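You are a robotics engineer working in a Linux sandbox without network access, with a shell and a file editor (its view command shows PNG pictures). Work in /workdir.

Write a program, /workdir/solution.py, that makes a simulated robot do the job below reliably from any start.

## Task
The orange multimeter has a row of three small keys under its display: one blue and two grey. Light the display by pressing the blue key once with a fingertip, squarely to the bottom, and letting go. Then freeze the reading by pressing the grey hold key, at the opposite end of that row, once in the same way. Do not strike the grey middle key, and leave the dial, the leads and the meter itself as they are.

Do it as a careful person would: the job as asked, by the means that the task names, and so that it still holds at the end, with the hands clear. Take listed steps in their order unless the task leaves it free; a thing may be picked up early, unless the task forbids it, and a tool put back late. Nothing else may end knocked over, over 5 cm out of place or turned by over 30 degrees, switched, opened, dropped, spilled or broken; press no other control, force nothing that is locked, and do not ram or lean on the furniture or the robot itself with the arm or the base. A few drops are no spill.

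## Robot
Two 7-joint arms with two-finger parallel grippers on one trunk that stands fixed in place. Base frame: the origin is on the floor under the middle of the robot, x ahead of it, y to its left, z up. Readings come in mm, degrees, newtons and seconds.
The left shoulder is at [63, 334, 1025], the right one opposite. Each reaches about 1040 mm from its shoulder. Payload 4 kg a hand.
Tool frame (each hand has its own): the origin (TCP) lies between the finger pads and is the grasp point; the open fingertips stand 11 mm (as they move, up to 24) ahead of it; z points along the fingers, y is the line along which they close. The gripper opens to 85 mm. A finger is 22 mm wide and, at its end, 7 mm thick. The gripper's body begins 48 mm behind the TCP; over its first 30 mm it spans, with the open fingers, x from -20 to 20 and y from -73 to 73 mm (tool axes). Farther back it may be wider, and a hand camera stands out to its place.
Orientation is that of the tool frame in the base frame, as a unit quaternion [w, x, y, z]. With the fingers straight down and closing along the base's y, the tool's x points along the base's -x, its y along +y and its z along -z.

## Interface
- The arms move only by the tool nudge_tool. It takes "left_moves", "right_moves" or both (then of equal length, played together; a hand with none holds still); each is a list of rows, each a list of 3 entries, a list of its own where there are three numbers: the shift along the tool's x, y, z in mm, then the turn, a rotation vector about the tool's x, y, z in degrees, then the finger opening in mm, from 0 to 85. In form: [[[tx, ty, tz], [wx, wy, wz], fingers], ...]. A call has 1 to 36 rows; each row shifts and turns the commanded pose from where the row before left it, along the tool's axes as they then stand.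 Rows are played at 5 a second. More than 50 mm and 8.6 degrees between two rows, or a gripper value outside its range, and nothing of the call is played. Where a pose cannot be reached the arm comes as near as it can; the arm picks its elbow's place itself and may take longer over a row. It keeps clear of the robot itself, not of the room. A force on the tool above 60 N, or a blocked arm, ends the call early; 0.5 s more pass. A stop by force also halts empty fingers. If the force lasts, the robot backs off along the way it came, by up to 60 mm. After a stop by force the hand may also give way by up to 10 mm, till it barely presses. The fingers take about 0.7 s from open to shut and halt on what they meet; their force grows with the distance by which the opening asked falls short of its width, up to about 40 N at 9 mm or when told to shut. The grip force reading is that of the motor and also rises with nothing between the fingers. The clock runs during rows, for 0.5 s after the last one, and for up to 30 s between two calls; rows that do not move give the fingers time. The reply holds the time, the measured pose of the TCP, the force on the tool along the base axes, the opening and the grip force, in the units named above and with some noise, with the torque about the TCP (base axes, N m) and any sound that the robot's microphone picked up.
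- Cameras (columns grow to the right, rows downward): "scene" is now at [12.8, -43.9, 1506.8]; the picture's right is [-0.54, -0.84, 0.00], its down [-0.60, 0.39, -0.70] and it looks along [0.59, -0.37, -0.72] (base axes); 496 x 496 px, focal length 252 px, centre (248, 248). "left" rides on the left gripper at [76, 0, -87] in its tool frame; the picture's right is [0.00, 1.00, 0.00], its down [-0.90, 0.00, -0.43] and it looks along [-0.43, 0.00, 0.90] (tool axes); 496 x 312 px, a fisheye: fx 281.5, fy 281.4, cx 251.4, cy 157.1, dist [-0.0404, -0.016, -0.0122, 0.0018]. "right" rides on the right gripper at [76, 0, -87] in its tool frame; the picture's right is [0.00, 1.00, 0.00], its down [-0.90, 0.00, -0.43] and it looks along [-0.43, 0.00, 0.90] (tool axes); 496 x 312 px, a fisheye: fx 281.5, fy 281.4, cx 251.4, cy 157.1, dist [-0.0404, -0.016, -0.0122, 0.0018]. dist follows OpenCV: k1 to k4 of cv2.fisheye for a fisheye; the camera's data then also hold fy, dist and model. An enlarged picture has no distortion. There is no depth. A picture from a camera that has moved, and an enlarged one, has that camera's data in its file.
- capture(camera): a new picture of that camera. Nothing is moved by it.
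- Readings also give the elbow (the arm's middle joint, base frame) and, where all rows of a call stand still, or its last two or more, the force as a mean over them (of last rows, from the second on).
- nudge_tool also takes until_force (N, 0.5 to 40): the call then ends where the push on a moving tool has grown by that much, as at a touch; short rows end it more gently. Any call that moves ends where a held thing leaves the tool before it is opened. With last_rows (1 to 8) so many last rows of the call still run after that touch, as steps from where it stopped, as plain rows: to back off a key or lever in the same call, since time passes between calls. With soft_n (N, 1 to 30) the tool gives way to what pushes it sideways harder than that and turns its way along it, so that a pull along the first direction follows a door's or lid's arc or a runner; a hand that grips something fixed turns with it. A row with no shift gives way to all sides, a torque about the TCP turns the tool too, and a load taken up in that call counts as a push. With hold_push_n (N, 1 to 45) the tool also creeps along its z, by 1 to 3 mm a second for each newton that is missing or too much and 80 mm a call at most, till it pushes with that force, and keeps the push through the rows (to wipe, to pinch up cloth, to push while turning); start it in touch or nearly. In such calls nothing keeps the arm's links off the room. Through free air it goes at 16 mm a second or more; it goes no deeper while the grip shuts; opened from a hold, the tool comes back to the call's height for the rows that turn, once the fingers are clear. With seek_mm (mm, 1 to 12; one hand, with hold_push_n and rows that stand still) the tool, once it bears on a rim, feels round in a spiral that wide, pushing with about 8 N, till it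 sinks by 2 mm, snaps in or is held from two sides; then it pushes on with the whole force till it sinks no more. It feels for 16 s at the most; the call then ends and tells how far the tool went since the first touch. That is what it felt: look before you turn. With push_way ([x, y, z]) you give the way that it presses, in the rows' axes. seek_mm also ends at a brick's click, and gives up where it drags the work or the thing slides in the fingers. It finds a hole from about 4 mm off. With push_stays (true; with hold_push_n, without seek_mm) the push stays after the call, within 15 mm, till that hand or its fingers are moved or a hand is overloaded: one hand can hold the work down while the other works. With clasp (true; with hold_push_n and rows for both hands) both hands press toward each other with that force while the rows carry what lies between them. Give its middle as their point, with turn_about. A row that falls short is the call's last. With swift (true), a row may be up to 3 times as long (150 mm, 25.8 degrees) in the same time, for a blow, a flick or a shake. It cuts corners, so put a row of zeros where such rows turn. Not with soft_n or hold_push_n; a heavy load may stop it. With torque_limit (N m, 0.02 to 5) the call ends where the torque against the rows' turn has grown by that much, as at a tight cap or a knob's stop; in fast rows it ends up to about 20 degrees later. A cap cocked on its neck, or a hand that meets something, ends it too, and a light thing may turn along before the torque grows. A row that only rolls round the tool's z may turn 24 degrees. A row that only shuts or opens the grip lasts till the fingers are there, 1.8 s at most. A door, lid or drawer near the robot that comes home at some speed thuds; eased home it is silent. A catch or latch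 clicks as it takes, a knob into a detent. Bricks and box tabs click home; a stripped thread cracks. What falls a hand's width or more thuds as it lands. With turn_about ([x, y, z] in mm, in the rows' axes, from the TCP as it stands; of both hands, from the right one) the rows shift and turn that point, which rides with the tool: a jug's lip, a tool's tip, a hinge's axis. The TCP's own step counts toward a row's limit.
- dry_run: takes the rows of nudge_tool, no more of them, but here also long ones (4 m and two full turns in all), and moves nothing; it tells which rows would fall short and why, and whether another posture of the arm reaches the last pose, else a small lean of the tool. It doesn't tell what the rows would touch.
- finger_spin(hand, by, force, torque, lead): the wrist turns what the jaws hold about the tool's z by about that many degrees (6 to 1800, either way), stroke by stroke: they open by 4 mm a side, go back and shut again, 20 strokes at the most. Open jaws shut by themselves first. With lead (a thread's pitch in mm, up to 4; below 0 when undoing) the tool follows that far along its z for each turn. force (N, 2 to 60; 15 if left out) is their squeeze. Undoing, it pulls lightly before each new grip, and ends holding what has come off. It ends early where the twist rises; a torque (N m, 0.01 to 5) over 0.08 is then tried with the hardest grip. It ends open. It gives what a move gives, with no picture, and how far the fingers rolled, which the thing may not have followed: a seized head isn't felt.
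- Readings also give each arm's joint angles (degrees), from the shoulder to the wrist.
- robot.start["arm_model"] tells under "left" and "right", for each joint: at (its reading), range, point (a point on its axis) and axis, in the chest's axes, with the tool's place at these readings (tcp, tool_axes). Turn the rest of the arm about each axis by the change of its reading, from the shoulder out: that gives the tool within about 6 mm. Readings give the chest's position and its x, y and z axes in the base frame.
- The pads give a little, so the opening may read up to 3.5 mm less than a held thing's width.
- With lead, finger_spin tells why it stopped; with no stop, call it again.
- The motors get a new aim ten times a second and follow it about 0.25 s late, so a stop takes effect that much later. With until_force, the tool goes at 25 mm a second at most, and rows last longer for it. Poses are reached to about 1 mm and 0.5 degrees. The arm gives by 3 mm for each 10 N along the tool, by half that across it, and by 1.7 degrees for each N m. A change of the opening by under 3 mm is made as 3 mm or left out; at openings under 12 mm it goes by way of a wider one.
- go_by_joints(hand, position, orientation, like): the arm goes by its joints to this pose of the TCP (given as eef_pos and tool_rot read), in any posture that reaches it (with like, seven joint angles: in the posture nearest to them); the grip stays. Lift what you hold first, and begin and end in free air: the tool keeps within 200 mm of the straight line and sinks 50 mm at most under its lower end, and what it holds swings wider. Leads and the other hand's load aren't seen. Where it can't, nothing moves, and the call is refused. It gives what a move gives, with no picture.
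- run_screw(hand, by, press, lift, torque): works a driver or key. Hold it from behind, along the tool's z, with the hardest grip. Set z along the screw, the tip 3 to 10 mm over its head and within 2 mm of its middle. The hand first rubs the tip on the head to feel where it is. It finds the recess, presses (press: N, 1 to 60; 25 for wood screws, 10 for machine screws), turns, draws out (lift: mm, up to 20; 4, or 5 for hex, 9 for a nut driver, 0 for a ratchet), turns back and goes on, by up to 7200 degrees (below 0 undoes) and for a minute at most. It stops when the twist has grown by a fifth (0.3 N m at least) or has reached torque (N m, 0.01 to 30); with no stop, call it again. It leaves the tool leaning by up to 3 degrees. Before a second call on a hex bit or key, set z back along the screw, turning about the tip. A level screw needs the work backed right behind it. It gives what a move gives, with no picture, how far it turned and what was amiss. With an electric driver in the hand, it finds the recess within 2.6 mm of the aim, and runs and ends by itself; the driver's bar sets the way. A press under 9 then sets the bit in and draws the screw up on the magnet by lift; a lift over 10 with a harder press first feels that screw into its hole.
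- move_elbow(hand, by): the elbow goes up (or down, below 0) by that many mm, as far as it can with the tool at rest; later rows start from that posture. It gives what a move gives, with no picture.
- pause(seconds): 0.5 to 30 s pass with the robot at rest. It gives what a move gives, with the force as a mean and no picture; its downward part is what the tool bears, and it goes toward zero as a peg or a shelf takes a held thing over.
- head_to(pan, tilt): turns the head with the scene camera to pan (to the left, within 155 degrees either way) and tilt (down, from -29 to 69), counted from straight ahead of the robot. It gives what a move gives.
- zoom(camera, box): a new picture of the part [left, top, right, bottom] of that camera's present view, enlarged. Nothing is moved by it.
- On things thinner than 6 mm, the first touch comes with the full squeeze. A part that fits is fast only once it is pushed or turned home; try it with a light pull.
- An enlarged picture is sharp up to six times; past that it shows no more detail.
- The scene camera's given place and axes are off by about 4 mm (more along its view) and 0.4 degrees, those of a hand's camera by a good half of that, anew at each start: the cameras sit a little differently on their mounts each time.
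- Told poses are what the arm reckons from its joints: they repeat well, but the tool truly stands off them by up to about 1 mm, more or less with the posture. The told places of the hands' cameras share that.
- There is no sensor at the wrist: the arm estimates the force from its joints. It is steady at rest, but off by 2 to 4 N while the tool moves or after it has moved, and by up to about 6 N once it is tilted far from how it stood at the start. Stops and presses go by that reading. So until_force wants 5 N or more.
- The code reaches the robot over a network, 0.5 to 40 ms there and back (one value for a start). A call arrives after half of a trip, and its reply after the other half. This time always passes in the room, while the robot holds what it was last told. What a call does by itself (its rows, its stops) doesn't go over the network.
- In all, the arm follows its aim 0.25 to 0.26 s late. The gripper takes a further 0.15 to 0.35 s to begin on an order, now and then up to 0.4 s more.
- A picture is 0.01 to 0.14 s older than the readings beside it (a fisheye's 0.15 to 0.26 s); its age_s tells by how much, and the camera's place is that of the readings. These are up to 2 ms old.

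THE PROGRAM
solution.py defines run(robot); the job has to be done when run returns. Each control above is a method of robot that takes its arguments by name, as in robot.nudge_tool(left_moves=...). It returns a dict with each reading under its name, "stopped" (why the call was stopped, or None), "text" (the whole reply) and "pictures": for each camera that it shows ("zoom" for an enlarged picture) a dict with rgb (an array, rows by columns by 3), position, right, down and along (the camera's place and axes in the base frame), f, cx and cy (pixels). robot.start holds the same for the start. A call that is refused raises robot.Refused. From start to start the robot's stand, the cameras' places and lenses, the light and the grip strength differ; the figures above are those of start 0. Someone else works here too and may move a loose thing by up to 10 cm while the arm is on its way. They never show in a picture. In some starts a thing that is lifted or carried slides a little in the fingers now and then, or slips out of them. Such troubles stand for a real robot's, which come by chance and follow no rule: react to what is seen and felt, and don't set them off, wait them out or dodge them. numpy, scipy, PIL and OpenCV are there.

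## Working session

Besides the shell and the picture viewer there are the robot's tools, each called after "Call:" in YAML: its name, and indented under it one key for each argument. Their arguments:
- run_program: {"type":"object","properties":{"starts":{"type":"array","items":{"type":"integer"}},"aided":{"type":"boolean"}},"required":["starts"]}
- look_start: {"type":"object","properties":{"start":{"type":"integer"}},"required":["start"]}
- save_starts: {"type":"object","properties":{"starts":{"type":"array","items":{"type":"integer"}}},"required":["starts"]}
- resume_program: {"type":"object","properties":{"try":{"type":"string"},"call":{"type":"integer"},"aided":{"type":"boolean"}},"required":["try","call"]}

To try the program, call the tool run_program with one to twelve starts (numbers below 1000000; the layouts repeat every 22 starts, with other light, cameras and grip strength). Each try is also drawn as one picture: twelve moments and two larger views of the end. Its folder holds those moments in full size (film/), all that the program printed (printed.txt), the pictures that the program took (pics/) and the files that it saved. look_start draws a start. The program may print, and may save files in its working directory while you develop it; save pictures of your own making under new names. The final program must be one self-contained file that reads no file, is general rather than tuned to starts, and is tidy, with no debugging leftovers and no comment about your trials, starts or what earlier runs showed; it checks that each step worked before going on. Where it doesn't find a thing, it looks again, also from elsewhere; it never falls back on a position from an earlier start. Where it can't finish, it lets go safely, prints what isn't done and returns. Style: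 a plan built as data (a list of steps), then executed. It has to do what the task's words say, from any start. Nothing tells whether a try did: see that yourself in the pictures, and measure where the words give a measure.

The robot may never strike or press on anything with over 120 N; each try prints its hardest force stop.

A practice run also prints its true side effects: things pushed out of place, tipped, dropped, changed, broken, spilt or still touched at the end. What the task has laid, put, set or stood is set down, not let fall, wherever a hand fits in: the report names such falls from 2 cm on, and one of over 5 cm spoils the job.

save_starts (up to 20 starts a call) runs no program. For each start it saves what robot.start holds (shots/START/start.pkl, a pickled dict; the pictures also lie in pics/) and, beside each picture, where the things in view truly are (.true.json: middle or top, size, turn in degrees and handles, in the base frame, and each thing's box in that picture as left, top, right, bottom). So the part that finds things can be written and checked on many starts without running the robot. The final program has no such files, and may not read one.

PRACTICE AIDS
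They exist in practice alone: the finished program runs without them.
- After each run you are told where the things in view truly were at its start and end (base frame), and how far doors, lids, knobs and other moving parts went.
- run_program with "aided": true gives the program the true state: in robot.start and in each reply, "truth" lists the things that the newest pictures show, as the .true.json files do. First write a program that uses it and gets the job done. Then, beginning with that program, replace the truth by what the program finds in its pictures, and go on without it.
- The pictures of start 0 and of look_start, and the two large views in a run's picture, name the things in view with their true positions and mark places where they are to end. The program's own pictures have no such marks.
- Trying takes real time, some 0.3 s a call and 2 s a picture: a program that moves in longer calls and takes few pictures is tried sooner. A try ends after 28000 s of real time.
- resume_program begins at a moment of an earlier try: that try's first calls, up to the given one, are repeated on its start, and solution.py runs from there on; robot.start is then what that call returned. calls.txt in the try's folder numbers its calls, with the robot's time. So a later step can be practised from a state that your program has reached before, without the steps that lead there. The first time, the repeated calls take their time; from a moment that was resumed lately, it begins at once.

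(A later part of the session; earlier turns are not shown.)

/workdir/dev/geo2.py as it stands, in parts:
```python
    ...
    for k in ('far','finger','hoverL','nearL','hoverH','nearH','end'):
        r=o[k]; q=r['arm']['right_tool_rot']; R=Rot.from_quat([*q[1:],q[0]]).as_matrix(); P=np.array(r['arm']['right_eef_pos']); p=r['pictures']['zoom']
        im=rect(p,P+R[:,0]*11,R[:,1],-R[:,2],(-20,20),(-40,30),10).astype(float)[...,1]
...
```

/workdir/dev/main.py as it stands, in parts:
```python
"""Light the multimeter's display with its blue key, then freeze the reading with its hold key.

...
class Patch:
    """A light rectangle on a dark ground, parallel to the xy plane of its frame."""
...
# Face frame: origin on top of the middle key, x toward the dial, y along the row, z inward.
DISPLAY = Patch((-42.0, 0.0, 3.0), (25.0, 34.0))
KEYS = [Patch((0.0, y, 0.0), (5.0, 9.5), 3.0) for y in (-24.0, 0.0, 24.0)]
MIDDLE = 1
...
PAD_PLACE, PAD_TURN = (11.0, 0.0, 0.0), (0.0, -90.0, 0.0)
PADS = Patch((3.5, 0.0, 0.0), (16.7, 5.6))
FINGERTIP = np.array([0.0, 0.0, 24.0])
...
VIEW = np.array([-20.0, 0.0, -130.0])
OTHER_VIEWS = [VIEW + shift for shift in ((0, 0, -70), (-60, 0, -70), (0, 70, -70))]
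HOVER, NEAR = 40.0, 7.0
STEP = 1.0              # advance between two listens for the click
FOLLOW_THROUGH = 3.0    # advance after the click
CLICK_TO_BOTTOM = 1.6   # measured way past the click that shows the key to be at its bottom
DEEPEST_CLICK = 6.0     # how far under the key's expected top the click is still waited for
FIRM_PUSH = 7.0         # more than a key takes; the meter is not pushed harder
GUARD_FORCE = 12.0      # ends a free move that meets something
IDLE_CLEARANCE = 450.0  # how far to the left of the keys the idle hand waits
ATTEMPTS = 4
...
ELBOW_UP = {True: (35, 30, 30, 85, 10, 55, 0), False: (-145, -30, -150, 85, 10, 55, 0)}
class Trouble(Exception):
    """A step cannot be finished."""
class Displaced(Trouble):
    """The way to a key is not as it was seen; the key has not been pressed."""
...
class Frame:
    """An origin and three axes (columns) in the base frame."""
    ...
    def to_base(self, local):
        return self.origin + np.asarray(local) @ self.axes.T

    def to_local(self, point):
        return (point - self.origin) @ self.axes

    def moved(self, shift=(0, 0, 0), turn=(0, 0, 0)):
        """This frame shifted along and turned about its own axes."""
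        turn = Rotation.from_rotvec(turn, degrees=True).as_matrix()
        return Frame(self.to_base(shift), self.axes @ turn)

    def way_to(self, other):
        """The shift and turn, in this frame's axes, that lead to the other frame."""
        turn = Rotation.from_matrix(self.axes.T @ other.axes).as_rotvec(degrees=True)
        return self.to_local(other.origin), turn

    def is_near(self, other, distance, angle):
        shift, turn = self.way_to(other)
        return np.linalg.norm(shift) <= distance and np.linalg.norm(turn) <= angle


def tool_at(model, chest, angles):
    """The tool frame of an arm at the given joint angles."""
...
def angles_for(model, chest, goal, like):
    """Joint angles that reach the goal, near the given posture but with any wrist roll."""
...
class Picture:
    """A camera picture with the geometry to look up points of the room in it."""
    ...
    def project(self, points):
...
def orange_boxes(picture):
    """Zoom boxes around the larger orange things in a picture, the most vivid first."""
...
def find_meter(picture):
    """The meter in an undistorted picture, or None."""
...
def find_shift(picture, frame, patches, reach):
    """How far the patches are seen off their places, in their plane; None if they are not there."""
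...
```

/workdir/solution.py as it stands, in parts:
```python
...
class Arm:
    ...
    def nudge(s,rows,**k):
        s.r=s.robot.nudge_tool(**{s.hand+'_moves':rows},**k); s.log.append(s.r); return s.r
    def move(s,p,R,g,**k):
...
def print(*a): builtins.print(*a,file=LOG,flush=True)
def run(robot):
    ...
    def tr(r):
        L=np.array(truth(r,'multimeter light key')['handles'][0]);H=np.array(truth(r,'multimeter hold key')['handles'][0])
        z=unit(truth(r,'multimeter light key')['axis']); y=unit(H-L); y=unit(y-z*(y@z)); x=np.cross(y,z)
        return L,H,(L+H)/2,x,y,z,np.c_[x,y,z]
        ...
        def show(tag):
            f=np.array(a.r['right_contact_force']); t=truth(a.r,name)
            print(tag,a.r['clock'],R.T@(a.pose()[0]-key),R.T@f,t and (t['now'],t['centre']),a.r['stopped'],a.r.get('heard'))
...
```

```bash
cd /workdir; python - <<'E'
s=open('dev/main.py').read()
s=s.replace('DISPLAY = Patch((-42.0, 0.0, 3.0), (25.0, 34.0))','DISPLAY = Patch((-42.7, 0.0, 3.0), (24.9, 34.1))').replace('(5.0, 9.5), 3.0)','(5.2, 9.7), 0.5)')
s+='''

# ---------------------------------------------------------------- robot

class Job:
    """The robot, its newest readings and what is known so far."""

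    def __init__(self, robot):
        self.robot = robot
        self.readings = robot.start
        self.meter = None
        self.fingertip = FINGERTIP
        self.over_meter = False

    def call(self, control, **arguments):
        """Run a control that moves the robot, and keep its readings."""
        self.readings = getattr(self.robot, control)(**arguments)

    def tool(self, hand="right"):
        w, x, y, z = self.readings[f"{hand}_tool_rot"]
        return Frame(np.array(self.readings[f"{hand}_eef_pos"], float),
                     Rotation.from_quat([x, y, z, w]).as_matrix())

    def push(self):
        """The force against the right hand's fingertips."""
        return -np.array(self.readings["right_contact_force"]) @ self.tool().axes[:, 2]

    def nudge(self, hand, shift=(0, 0, 0), turn=(0, 0, 0), **options):
        """Shift the tool in a straight line and turn it, with its fingers shut."""
        shift, turn = np.array(shift, float), np.array(turn, float)
        count = int(np.ceil(max(1, np.linalg.norm(shift) / 25, np.linalg.norm(turn) / 5)))
        rows = [[Rotation.from_rotvec(-turn * n / count, degrees=True).apply(shift / count).tolist(),
                 (turn / count).tolist(), 0] for n in range(count)]
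        self.call("nudge_tool", **{f"{hand}_moves": rows}, **options)

    def move_to(self, goal):
        """Take the right hand to a tool frame, gently; it backs off from whatever it meets."""
        for _ in range(3):
            shift, turn = self.tool().way_to(goal)
            self.nudge("right", shift, turn, until_force=GUARD_FORCE)
            if self.readings["stopped"]:
                self.nudge("right", -20 * shift / max(20, np.linalg.norm(shift)))
                raise Displaced("the hand met something on its way")
            if self.tool().is_near(goal, 2.0, 1.5):
                return
        raise Displaced("the hand does not get to its place")

    def swing_to(self, goal):
        """Take the right hand to a tool frame by the joints, in an elbow-up posture.

        The wrist rolls only once the arm is there, so that its camera sweeps free air.
        """
        model = self.robot.start["arm_model"]["right"]
        chest = Frame(np.array(self.readings["chest position"]), np.array(self.readings["chest axes"]).T)
        now = self.readings["right_joint angles"]
        final = angles_for(model, chest, goal, np.array(ELBOW_UP[now[1] > 0]))
        if not tool_at(model, chest, final).is_near(goal, 5.0, 2.0):
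            raise Trouble("the meter is out of the right hand's reach")
        for angles in (np.r_[final[:6], np.clip(now[6], -150, 150)], final):
            tool = tool_at(model, chest, angles)
            x, y, z, w = Rotation.from_matrix(tool.axes).as_quat().tolist()
            try:
                self.call("go_by_joints", hand="right", position=tool.origin.tolist(),
                          orientation=[w, x, y, z], like=angles.tolist())
            except self.robot.Refused:
                continue
            if self.readings["stopped"]:
                break
        if not self.tool().is_near(goal, 15.0, 5.0):
            raise Trouble("the arm found no free way to the meter")

    def tool_for(self, frame, place):
        """The tool frame, square to the given frame, that has the fingertip at a place in it."""
        return frame.moved(place - self.fingertip)

    def capture(self, camera):
        return Picture(self.robot.capture(camera=camera)["pictures"][camera])

    def zoom(self, camera, box):
        return Picture(self.robot.zoom(camera=camera, box=box)["pictures"]["zoom"])

    def close_up(self, frame, patches):
        """An enlarged picture of some patches from the right hand; None if they are out of view."""
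        view = self.capture("right")
        corners = frame.to_base(np.vstack([patch.corners() for patch in patches]))
        box = view.box(view.project(corners), 18)
        return box and self.zoom("right", box)

    def spot_meter(self, cameras):
        """Look closer at all that is orange in these cameras, until one thing is the meter."""
        for camera in cameras:
            for box in orange_boxes(self.capture(camera)):
                if sighting := find_meter(self.zoom(camera, box)):
                    return sighting
        return None

    def measure_meter(self):
        """The meter in a close-up from the right hand, or None."""
        picture = self.close_up(self.meter.face, [DISPLAY, *KEYS])
        return picture and find_meter(picture)


# ---------------------------------------------------------------- steps

# Changes of viewpoint, one after the other, while the meter is not found.
SEARCH = [
    ("hand", "left", (0, 0, -30), (0, -20, 0)),
    ("head", -30, 50),
    ("hand", "right", (0, 0, -30), (0, -15, 0)),
    ("head", 30, 50),
    ("hand", "left", (0, 0, 0), (25, 0, 0)),
    ("head", 0, 30),
]


def locate_meter(job):
    """Find the meter with any camera, from other viewpoints if need be."""
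    job.meter = job.spot_meter(("left", "scene", "right"))
    for kind, *change in SEARCH:
        if job.meter:
            return
        if kind == "head":
            job.call("head_to", pan=change[0], tilt=change[1])
            job.meter = job.spot_meter(["scene"])
        else:
            job.nudge(*change, until_force=GUARD_FORCE)
            job.meter = job.spot_meter([change[0]])
    if not job.meter:
        raise Trouble("the meter is nowhere to be seen")


def make_room(job):
    """Take the idle left hand out of the right arm's way."""
    tool = job.tool("left")
    aside = job.meter.face.origin[1] + IDLE_CLEARANCE - tool.origin[1]
    if aside > 0:
        job.nudge("left", np.array([0, aside, 0]) @ tool.axes)
    if job.tool("left").origin[1] < tool.origin[1] + aside - 50:
        raise Trouble("the left hand does not get out of the way")


def shut_fingers(job):
    """Shut the right hand's fingers into one tip."""
    for _ in range(3):
        job.nudge("right")
        if job.readings["right_gripper_width"] < 2:
            return
    raise Trouble("the fingers do not shut")


def reach_over_meter(job):
    """Bring the right hand in front of the meter's face."""
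    job.swing_to(job.tool_for(job.meter.face, VIEW))
    job.over_meter = True


def locate_fingertip(job):
    """Place the fingertip as the hand camera sees it, which cancels that camera's offset."""
    tool = job.tool()
    pads = tool.moved(PAD_PLACE, PAD_TURN)
    picture = job.close_up(pads, [PADS])
    shift = find_shift(picture, pads, [PADS], 6.0) if picture else None
    if shift is not None:
        offset = tool.to_local(pads.to_base(shift)) - PAD_PLACE
        sight = tool.to_local(pads.origin) - tool.to_local(picture.eye.origin)
        job.fingertip = FINGERTIP + offset - sight * (offset @ sight) / (sight @ sight)


def survey(job):
    """Measure the meter anew from straight in front of it, following it if it has been moved."""
    other_views = list(OTHER_VIEWS)
    place = VIEW
    for _ in range(8):
        goal = job.tool_for(job.meter.face, place)
        if not job.tool().is_near(goal, 20.0, 6.0):
            job.move_to(goal)
        if sighting := job.measure_meter():
            job.meter, place = sighting, VIEW
            if job.tool().is_near(job.tool_for(sighting.face, VIEW), 20.0, 6.0):
                return
        elif (sighting := job.spot_meter(("right", "left", "scene"))) and \\
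                not sighting.face.is_near(job.meter.face, 15.0, 6.0):
            job.meter, place = sighting, VIEW
        elif other_views:
            place = other_views.pop(0)
    raise Trouble("the meter's keys cannot be made out")


def back_off(job):
    """Draw the fingertip straight back from the face, to the height it is viewed from."""
    height = -job.meter.face.to_local(job.tool().to_base(job.fingertip))[2]
    if -VIEW[2] - height > 10:
        job.nudge("right", (0, 0, VIEW[2] + height))


def approach_key(job, index):
    """Lower the fingertip to just over a key, checking on the way that the keys are still there."""
    face = job.meter.face
    others = [key for n, key in enumerate(KEYS) if n != index]
    for height, visible in ((HOVER, KEYS), (NEAR, others)):
        job.move_to(job.tool_for(face, np.subtract(KEYS[index].centre, (0, 0, height))))
        picture = job.close_up(face, KEYS)
        shift = find_shift(picture, face, visible, 4.0) if picture else None
        if shift is None or np.linalg.norm(shift) > 3.0:
            raise Displaced("the keys are no longer where they were seen")
        face = face.moved(shift)
    return face.moved(KEYS[index].centre)


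def push_key(job, key):
    """One stroke: in until the key clicks, on to its bottom. Tells whether it got there."""
    def depth():
        return key.to_local(job.tool().to_base(job.fingertip))[2]

    def firm():
        return job.push() - rest > FIRM_PUSH

    rest = job.push()
    aside = key.to_local(job.tool().to_base(job.fingertip)) * (1, 1, 0)
    for _ in range(int(2 * (NEAR + DEEPEST_CLICK) / STEP)):
        job.nudge("right", (0, 0, STEP) - aside)
        aside = np.zeros(3)
        if "click" in job.readings.get("heard", ""):
            break
        if depth() > DEEPEST_CLICK or firm():
            return False
    else:
        return False
    bottom = depth() + CLICK_TO_BOTTOM
    for advance in (FOLLOW_THROUGH, STEP, STEP):
        job.nudge("right", (0, 0, advance))
        if depth() >= bottom or firm():
            return True
    return False


def press_key(job, which):
    """Press the blue or the hold key once and let go. Only an approach is ever repeated."""
    for _ in range(ATTEMPTS):
        try:
            survey(job)
            key = approach_key(job, job.meter.blue if which == "blue" else 2 - job.meter.blue)
        except Displaced as trouble:
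            print(f"Looking again: {trouble}.")
            back_off(job)
            continue
        bottomed = push_key(job, key)
        back_off(job)
        if not bottomed:
            raise Trouble(f"the {which} key was not heard and felt to go to its bottom")
        return
    raise Trouble(f"the fingertip could not be brought to the {which} key")


def check_light(job):
    """See that the display is lit."""
    survey(job)
    if not job.meter.lit:
        raise Trouble("the display is not lit")


PLAN = [
    ("find the meter", locate_meter),
    ("move the left hand aside", make_room),
    ("shut the fingers", shut_fingers),
    ("reach over the meter", reach_over_meter),
    ("find the fingertip in the hand camera", locate_fingertip),
    ("press the blue key", press_key, "blue"),
    ("check that the display is lit", check_light),
    ("press the hold key", press_key, "hold"),
    ("check that the display is still lit", check_light),
]


def run(robot):
    job = Job(robot)
    for number, (_, step, *arguments) in enumerate(PLAN):
        try:
            step(job, *arguments)
        except (Trouble, robot.Refused) as trouble:
            if job.over_meter:
                back_off(job)
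            print(f"Stopped: {trouble}.")
            print("Not done: " + "; ".join(name for name, *_ in PLAN[number:]) + ".")
            return
    print("Done: the blue key lit the display, and the hold key clicked and went to its bottom.")
'''
open('dev/main.py','w').write(s)
E
cat > dev/harness.py <<'E'


# ======== practice harness
import pickle as _pk
_run = run
class _Rec:
    def __init__(s, robot):
        s._r = robot; s.start = robot.start; s.Refused = robot.Refused; s.log = [('start', {}, robot.start)]
    def __getattr__(s, n):
        def f(**k):
            try: r = getattr(s._r, n)(**k)
            except s.Refused as e:
                s.log.append((n, k, {'refused': str(e)})); raise
            s.log.append((n, k, r)); return r
        return f
_pk_push = push_key
def push_key(job, key):
    job.robot.log.append(('key', {}, {'origin': key.origin, 'axes': key.axes, 'tip': job.fingertip}))
    return _pk_push(job, key)
def run(robot):
    rec = _Rec(robot)
    try: _run(rec)
    finally: _pk.dump(rec.log, open('rec.pkl', 'wb'))
E
cat > dev/rep.py <<'E'
from main import *
import pickle,sys,glob
np.set_printoptions(suppress=True,precision=1,linewidth=220,floatmode='fixed')
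def tr(r,n):
    for t in r.get('truth',[]):
        if t['name']=='multimeter '+n: return t
def tool(r):
    w,x,y,z=r['right_tool_rot']; return Frame(np.array(r['right_eef_pos']),Rotation.from_quat([x,y,z,w]).as_matrix())
for f in sorted(glob.glob(f'runs/{sys.argv[1]}*/rec.pkl')):
    L=pickle.load(open(f,'rb')); print('==',f,len(L),'calls; pics',sum(n in('zoom','capture') for n,_,_ in L), 'clock',[r['clock'] for _,_,r in L if 'clock' in r][-1])
    last=None;nk=0
    for i,(n,k,r) in enumerate(L):
        if 'refused' in r: print('REFUSED',n,r)
        if r.get('stopped'): print('STOP',i,n,r['stopped'])
        if n=='key':
            name=('light key','hold key')[min(nk,1)]; nk+=1
            K=Frame(r['origin'],r['axes']); tip=r['tip']; seq=[]; f0=-np.array(last['right_contact_force'])@K.axes[:,2]
            t0=tr(last,name)
            for n2,k2,r2 in L[i+1:]:
                if n2!='nudge_tool': break
                T=tool(r2); p=K.to_local(T.to_base(tip)); t=tr(r2,name)
                seq.append((p,t and t['now'],r2.get('heard'),-np.array(r2['right_contact_force'])@K.axes[:,2]-f0,T,k2['right_moves'][0][0][2],t))
            c=[j for j,s in enumerate(seq) if s[2]]
            deep=[s for s in seq if s[5]>0][-1]
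            msg=f'  {name} tip{tip-FINGERTIP} clicks{c} n={len(seq)} '+' '.join(f'{s[0][2]:.1f}'+(f'/{s[1]}' if s[1] is not None else '') for s in seq[max(0,(c or [3])[0]-2):-1])+f' F={deep[3]:.1f} lat{deep[0][:2]}'
            if t0:
                h=np.array(t0['handles'][0]); T=deep[4]; l=T.to_local(h)
                msg+=f' trueoff{l[:2]} tilt {np.degrees(np.arccos(min(1,T.axes[:,2]@t0["axis"]/np.linalg.norm(t0["axis"])))):.1f} give {np.linalg.norm(np.subtract(deep[6]["centre"],t0["centre"])):.1f}'
            print(msg)
        if 'right_eef_pos' in r: last=r
        if 'heard' in r and r['heard']!='click': print('HEARD',i,r['heard'])
E
cat dev/main.py dev/harness.py > solution.py
```

```text
(no output)
```

Call:
run_program:
  starts: [2,3]
  aided: true

```text
start 2: the program ran to its end; ended at 36 s after 28 calls; force stops 0; side effects: none; picture: runs/008_start2/film.png
truly, at the start (base frame, mm): multimeter light key middle [646.0, -325.0, 881.0], slid to -0.0 (shut 0.0, open 2.0); multimeter hold key middle [679.0, -290.0, 881.0], slid to -0.0 (shut 0.0, open 2.0); multimeter max key middle [662.0, -307.0, 881.0], slid to -0.0 (shut 0.0, open 2.0); power board mains plug middle [534.0, 216.0, 824.0], turned -90.0 degrees; backlight strip middle [695.0, 46.0, 804.0], turned -90.0 degrees; backlight strip middle [695.0, 78.0, 804.0], turned -90.0 degrees; backlight strip middle [695.0, 14.0, 804.0], turned -90.0 degrees; backlight strip middle [695.0, -18.0, 804.0], turned -90.0 degrees; red test probe middle [509.0, -351.0, 786.0], turned 95.0 degrees; black test probe middle [472.0, -202.0, 786.0], turned 21.0 degrees; backlight strip middle [695.0, -50.0, 804.0], turned -90.0 degrees; red test lead middle [403.0, -385.0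, 728.0]; red lead plug middle [578.0, -266.0, 843.0], turned -133.0 degrees; backlight strip middle [695.0, -82.0, 804.0], turned -90.0 degrees; black lead plug middle [591.0, -253.0, 843.0], turned -133.0 degrees; backlight strip middle [695.0, -114.0, 804.0], turned -90.0 degrees
truly, at the end (base frame, mm): multimeter light key middle [646.0, -325.0, 881.0], slid to -0.0 (shut 0.0, open 2.0); multimeter hold key middle [679.0, -289.0, 881.0], slid to -0.0 (shut 0.0, open 2.0); multimeter max key middle [663.0, -307.0, 881.0], slid to -0.0 (shut 0.0, open 2.0); multimeter dial middle [628.0, -275.0, 857.0], turned to 45.0 degrees (shut 0.0, open 135.0); multimeter middle [663.0, -307.0, 853.0], turned -133.0 degrees; black lead plug middle [591.0, -253.0, 843.0], turned -133.0 degrees; red lead plug middle [578.0, -266.0, 843.0], turned -133.0 degrees; lid middle [773.0, -454.0, 1055.0], turned -150.0 degrees; water bottle middle [773.0, -454.0, 976.0], turned -150.0 degrees; grey spare lead middle [607.0, -393.0, 782.0]; black spare lead middle [738.0, -212.0, 782.0]; power board mains plug middle [534.0, 216.0, 824.0], turned -90.0 degrees; red test probe middle [509.0, -351.0, 786.0], turned 95.0 degrees; backlight strip middle [695.0, -114.0, 804.0], turned -90.0 degrees; black test probe middle [472.0, -202.0, 786.0], turned 21.0 degrees; black power adapter middle [654.0, -449.0, 794.0], turned -84.0 degrees
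truly, parts that move: multimeter light key slides from 0 (shut) to 2 (open) mm: -0 at the start, -0 to 1.5 on the way, -0 at the end; multimeter hold key slides from 0 (shut) to 2 (open) mm: -0 at the start, -0 to -0 on the way, -0 at the end; multimeter max key slides from 0 (shut) to 2 (open) mm: -0 at the start, -0 to -0 on the way, -0 at the end; multimeter dial turns from 0 (shut) to 135 (open) degrees: 45 at the start, 45 to 45 on the way, 45 at the end; multimeter tilt stand turns from 0 (shut) to 45 (open) degrees: -0 at the start, -0 to -0 on the way, -0 at the end
Stopped: the display is not lit.
Not done: check that the display is lit; press the hold key; check that the display is still lit.

start 3: the program ran to its end; ended at 51 s after 48 calls; force stops 0; side effects: none; picture: runs/008_start3/film.png
truly, at the start (base frame, mm): multimeter light key middle [696.0, -375.0, 881.0], slid to -0.0 (shut 0.0, open 2.0); multimeter hold key middle [729.0, -340.0, 881.0], slid to -0.0 (shut 0.0, open 2.0); multimeter max key middle [712.0, -357.0, 881.0], slid to -0.0 (shut 0.0, open 2.0); red test probe middle [559.0, -402.0, 786.0], turned 95.0 degrees; red lead plug middle [628.0, -316.0, 843.0], turned -133.0 degrees; multimeter dial middle [678.0, -325.0, 857.0], turned to 45.0 degrees (shut 0.0, open 135.0); red test lead middle [453.0, -435.0, 728.0]; black test probe middle [521.0, -252.0, 786.0], turned 21.0 degrees; multimeter middle [712.0, -358.0, 853.0], turned -133.0 degrees; grey spare lead middle [657.0, -443.0, 782.0]; power board mains plug middle [584.0, 166.0, 824.0], turned -90.0 degrees; black power adapter middle [704.0, -500.0, 794.0], turned -84.0 degrees; water bottle middle [823.0, -504.0, 976.0], turned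 -150.0 degrees; black test lead middle [436.0, -319.0, 689.0]; hanging cord plug middle [799.0, -461.0, 857.0], turned 180.0 degrees
truly, at the end (base frame, mm): multimeter light key middle [696.0, -375.0, 881.0], slid to -0.0 (shut 0.0, open 2.0); multimeter hold key middle [729.0, -340.0, 880.0], slid to -0.0 (shut 0.0, open 2.0); multimeter max key middle [712.0, -357.0, 881.0], slid to -0.0 (shut 0.0, open 2.0); multimeter dial middle [678.0, -325.0, 857.0], turned to 45.0 degrees (shut 0.0, open 135.0); multimeter middle [712.0, -357.0, 853.0], turned -133.0 degrees; black lead plug middle [640.0, -303.0, 843.0], turned -133.0 degrees; red lead plug middle [628.0, -316.0, 843.0], turned -133.0 degrees; water bottle middle [823.0, -504.0, 976.0], turned -150.0 degrees; grey spare lead middle [657.0, -443.0, 782.0]; black spare lead middle [788.0, -263.0, 782.0]; red test probe middle [559.0, -402.0, 786.0], turned 95.0 degrees; backlight strip middle [745.0, -164.0, 804.0], turned -90.0 degrees; black test probe middle [521.0, -252.0, 786.0], turned 21.0 degrees; black power adapter middle [704.0, -500.0, 794.0], turned -84.0 degrees; adapter cord middle [846.0, -402.0, 800.0]; backlight strip middle [745.0, -132.0, 804.0], turned -90.0 degrees
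truly, parts that move: multimeter light key slides from 0 (shut) to 2 (open) mm: -0 at the start, -0 to 1.5 on the way, -0 at the end; multimeter hold key slides from 0 (shut) to 2 (open) mm: -0 at the start, -0 to 1.5 on the way, -0 at the end; multimeter max key slides from 0 (shut) to 2 (open) mm: -0 at the start, -0 to -0 on the way, -0 at the end; multimeter dial turns from 0 (shut) to 135 (open) degrees: 45 at the start, 45 to 45 on the way, 45 at the end; multimeter tilt stand turns from 0 (shut) to 45 (open) degrees: -0 at the start, -0 to -0 on the way, -0 at the end
Done: the blue key lit the display, and the hold key clicked and went to its bottom.
```

```bash
cd /workdir; python dev/rep.py 008
```

```text
== runs/008_start2/rec.pkl 30 calls; pics 12 clock 36.4
  light key tip[0.0 0.0 0.0] clicks[5, 6] n=10 -3.8/-0.0 -2.9/0.2 -1.9/0.8 -0.4/1.5 0.3/1.5 -127.7/-0.0 F=4.6 lat[-1.5  1.5] trueoff[ 3.3 -3.6] tilt 2.1 give 4.4
== runs/008_start3/rec.pkl 51 calls; pics 23 clock 50.9
  light key tip[0.0 0.0 0.0] clicks[4] n=8 -4.3/-0.0 -3.7/0.5 -2.2/1.4 -0.5/1.5 -128.9/-0.0 F=5.8 lat[-0.5  1.6] trueoff[ 3.9 -2.6] tilt 1.7 give 4.4
HEARD 25 click, click
  hold key tip[0.0 0.0 0.0] clicks[4] n=9 -4.5/0.0 -4.5/0.1 -3.0/1.4 -1.5/1.5 -0.6/1.5 -127.7/-0.0 F=4.8 lat[-1.0  1.8] trueoff[ 5.2 -2.2] tilt 1.7 give 4.2
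```

```bash
cd /workdir; cat > dev/t.py <<'E'
from main import *
import pickle
np.set_printoptions(suppress=True,precision=2,linewidth=220)
def tool(r):
    w,x,y,z=r['right_tool_rot']; return Frame(np.array(r['right_eef_pos']),Rotation.from_quat([x,y,z,w]).as_matrix())
ims=[]
for s in (2,3):
    L=pickle.load(open(f'runs/008_start{s}/rec.pkl','rb')); K=None
    Z=[r['pictures']['zoom']['rgb'] for n,k,r in L if n=='zoom']
    ims.append(np.hstack([cv2.resize(z[:,:,::-1],(330,330),interpolation=cv2.INTER_AREA) for z in Z[1:6]]))
    for i,(n,k,r) in enumerate(L):
        if n=='key': K=Frame(r['origin'],r['axes']); print('key')
        elif n=='nudge_tool' and K is not None and len(k['right_moves'])==1:
            t={t['name']:t for t in r['truth']}
            print(s,r['clock'],np.array(k['right_moves'][0][0]),K.to_local(tool(r).to_base(FINGERTIP)),np.array(r['right_contact_force'])@K.axes,r.get('heard'),t['multimeter light key']['now'],t['multimeter hold key']['now'],r['right_joint angles'])
cv2.imwrite('dev/t.png',np.vstack(ims))
E
python dev/t.py
```

```text
key
2 27.8 [-0.07  0.83  1.  ] [-0.83  0.46 -6.38] [ 1.72 -0.41 -1.71] None -0.0 -0.0 [-146.7, -37.9, -146.3, 94.4, 6.8, 33.2, 123.1]
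2 28.6 [0. 0. 1.] [-0.09  0.12 -5.31] [ 1.28 -1.49 -1.56] None -0.0 -0.0 [-146.7, -38.0, -146.3, 94.5, 6.8, 33.1, 123.1]
2 29.3 [0. 0. 1.] [-0.85  0.8  -4.87] [ 2.17 -0.9  -1.39] None -0.0 -0.0 [-146.9, -38.1, -146.4, 94.3, 6.7, 33.1, 123.2]
2 30.0 [0. 0. 1.] [-0.13  0.73 -3.78] [ 1.96 -0.12 -1.85] None -0.0 -0.0 [-146.9, -38.2, -146.4, 94.4, 6.7, 33.0, 123.1]
2 30.7 [0. 0. 1.] [-0.53  0.65 -2.87] [ 2.06  0.61 -3.3 ] None 0.2 -0.0 [-147.0, -38.2, -146.4, 94.4, 6.7, 32.7, 123.2]
2 31.4 [0. 0. 1.] [-0.57  0.62 -1.89] [ 3.07 -0.98 -3.77] click 0.8 -0.0 [-147.1, -38.4, -146.5, 94.3, 6.6, 32.9, 123.3]
2 32.1 [0. 0. 3.] [-1.24  0.94 -0.38] [ 0.77  0.85 -3.24] click 1.5 -0.0 [-147.2, -38.5, -146.5, 94.4, 6.5, 32.3, 123.3]
2 32.9 [0. 0. 1.] [-1.53  1.5   0.34] [ 0.41  0.79 -5.12] None 1.5 -0.0 [-147.3, -38.5, -146.5, 94.4, 6.5, 32.2, 123.4]
key
3 27.5 [0.42 0.57 1.  ] [-0.16 -0.36 -6.57] [-1.08  0.18 -0.3 ] None -0.0 -0.0 [24.4, 40.2, 28.2, 87.5, 7.6, 35.2, 126.2]
3 28.2 [0. 0. 1.] [-0.33  0.19 -5.43] [-0.77  0.61 -0.02] None -0.0 -0.0 [24.3, 40.4, 28.1, 87.3, 7.5, 35.2, 126.3]
3 28.9 [0. 0. 1.] [-0.33  0.74 -4.27] [-0.77  0.69 -0.71] None -0.0 -0.0 [24.2, 40.5, 28.1, 87.2, 7.5, 35.1, 126.3]
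3 30.4 [0. 0. 1.] [-0.45  0.49 -3.67] [-1.57  0.82 -1.52] None 0.5 -0.0 [24.2, 40.6, 28.1, 87.2, 7.5, 35.0, 126.2]
3 31.1 [0. 0. 1.] [ 0.58  0.65 -2.18] [-2.31  1.45 -2.6 ] click, click 1.4 -0.0 [24.2, 40.7, 28.1, 87.4, 7.6, 34.7, 126.1]
3 31.8 [0. 0. 3.] [-0.49  1.65 -0.54] [-1.91  1.28 -5.15] None 1.5 -0.0 [23.9, 40.9, 27.8, 87.1, 7.5, 34.6, 126.3]
key
3 43.2 [ 0.05 -0.22  1.  ] [ 0.56  0.37 -6.12] [-0.29  1.82  0.75] None -0.0 -0.0 [25.6, 44.6, 27.4, 78.4, 6.8, 40.9, 124.1]
3 44.0 [0. 0. 1.] [-0.25  0.33 -5.54] [-0.78  2.09  0.22] None -0.0 -0.0 [25.4, 44.7, 27.3, 78.2, 6.7, 41.0, 124.1]
3 44.7 [0. 0. 1.] [-0.28  0.31 -4.47] [-0.72  2.61 -0.63] None -0.0 0.0 [25.3, 44.8, 27.3, 78.3, 6.8, 40.8, 124.1]
3 45.4 [0. 0. 1.] [-0.16  0.18 -4.55] [-0.84  2.81 -0.68] None -0.0 0.1 [25.3, 44.7, 27.3, 78.3, 6.8, 40.8, 124.1]
3 46.1 [0. 0. 1.] [-0.15 -0.   -3.04] [-0.03  3.06 -1.38] click -0.0 1.4 [25.2, 44.8, 27.2, 78.3, 6.7, 40.6, 124.2]
3 46.8 [0. 0. 3.] [-0.57  0.94 -1.54] [-0.69  3.72 -4.01] None -0.0 1.5 [25.1, 45.0, 27.1, 78.2, 6.7, 40.4, 124.2]
3 47.5 [0. 0. 1.] [-0.97  1.83 -0.61] [-0.81  4.07 -4.05] None -0.0 1.5 [25.0, 45.1, 27.0, 78.0, 6.7, 40.4, 124.2]
```

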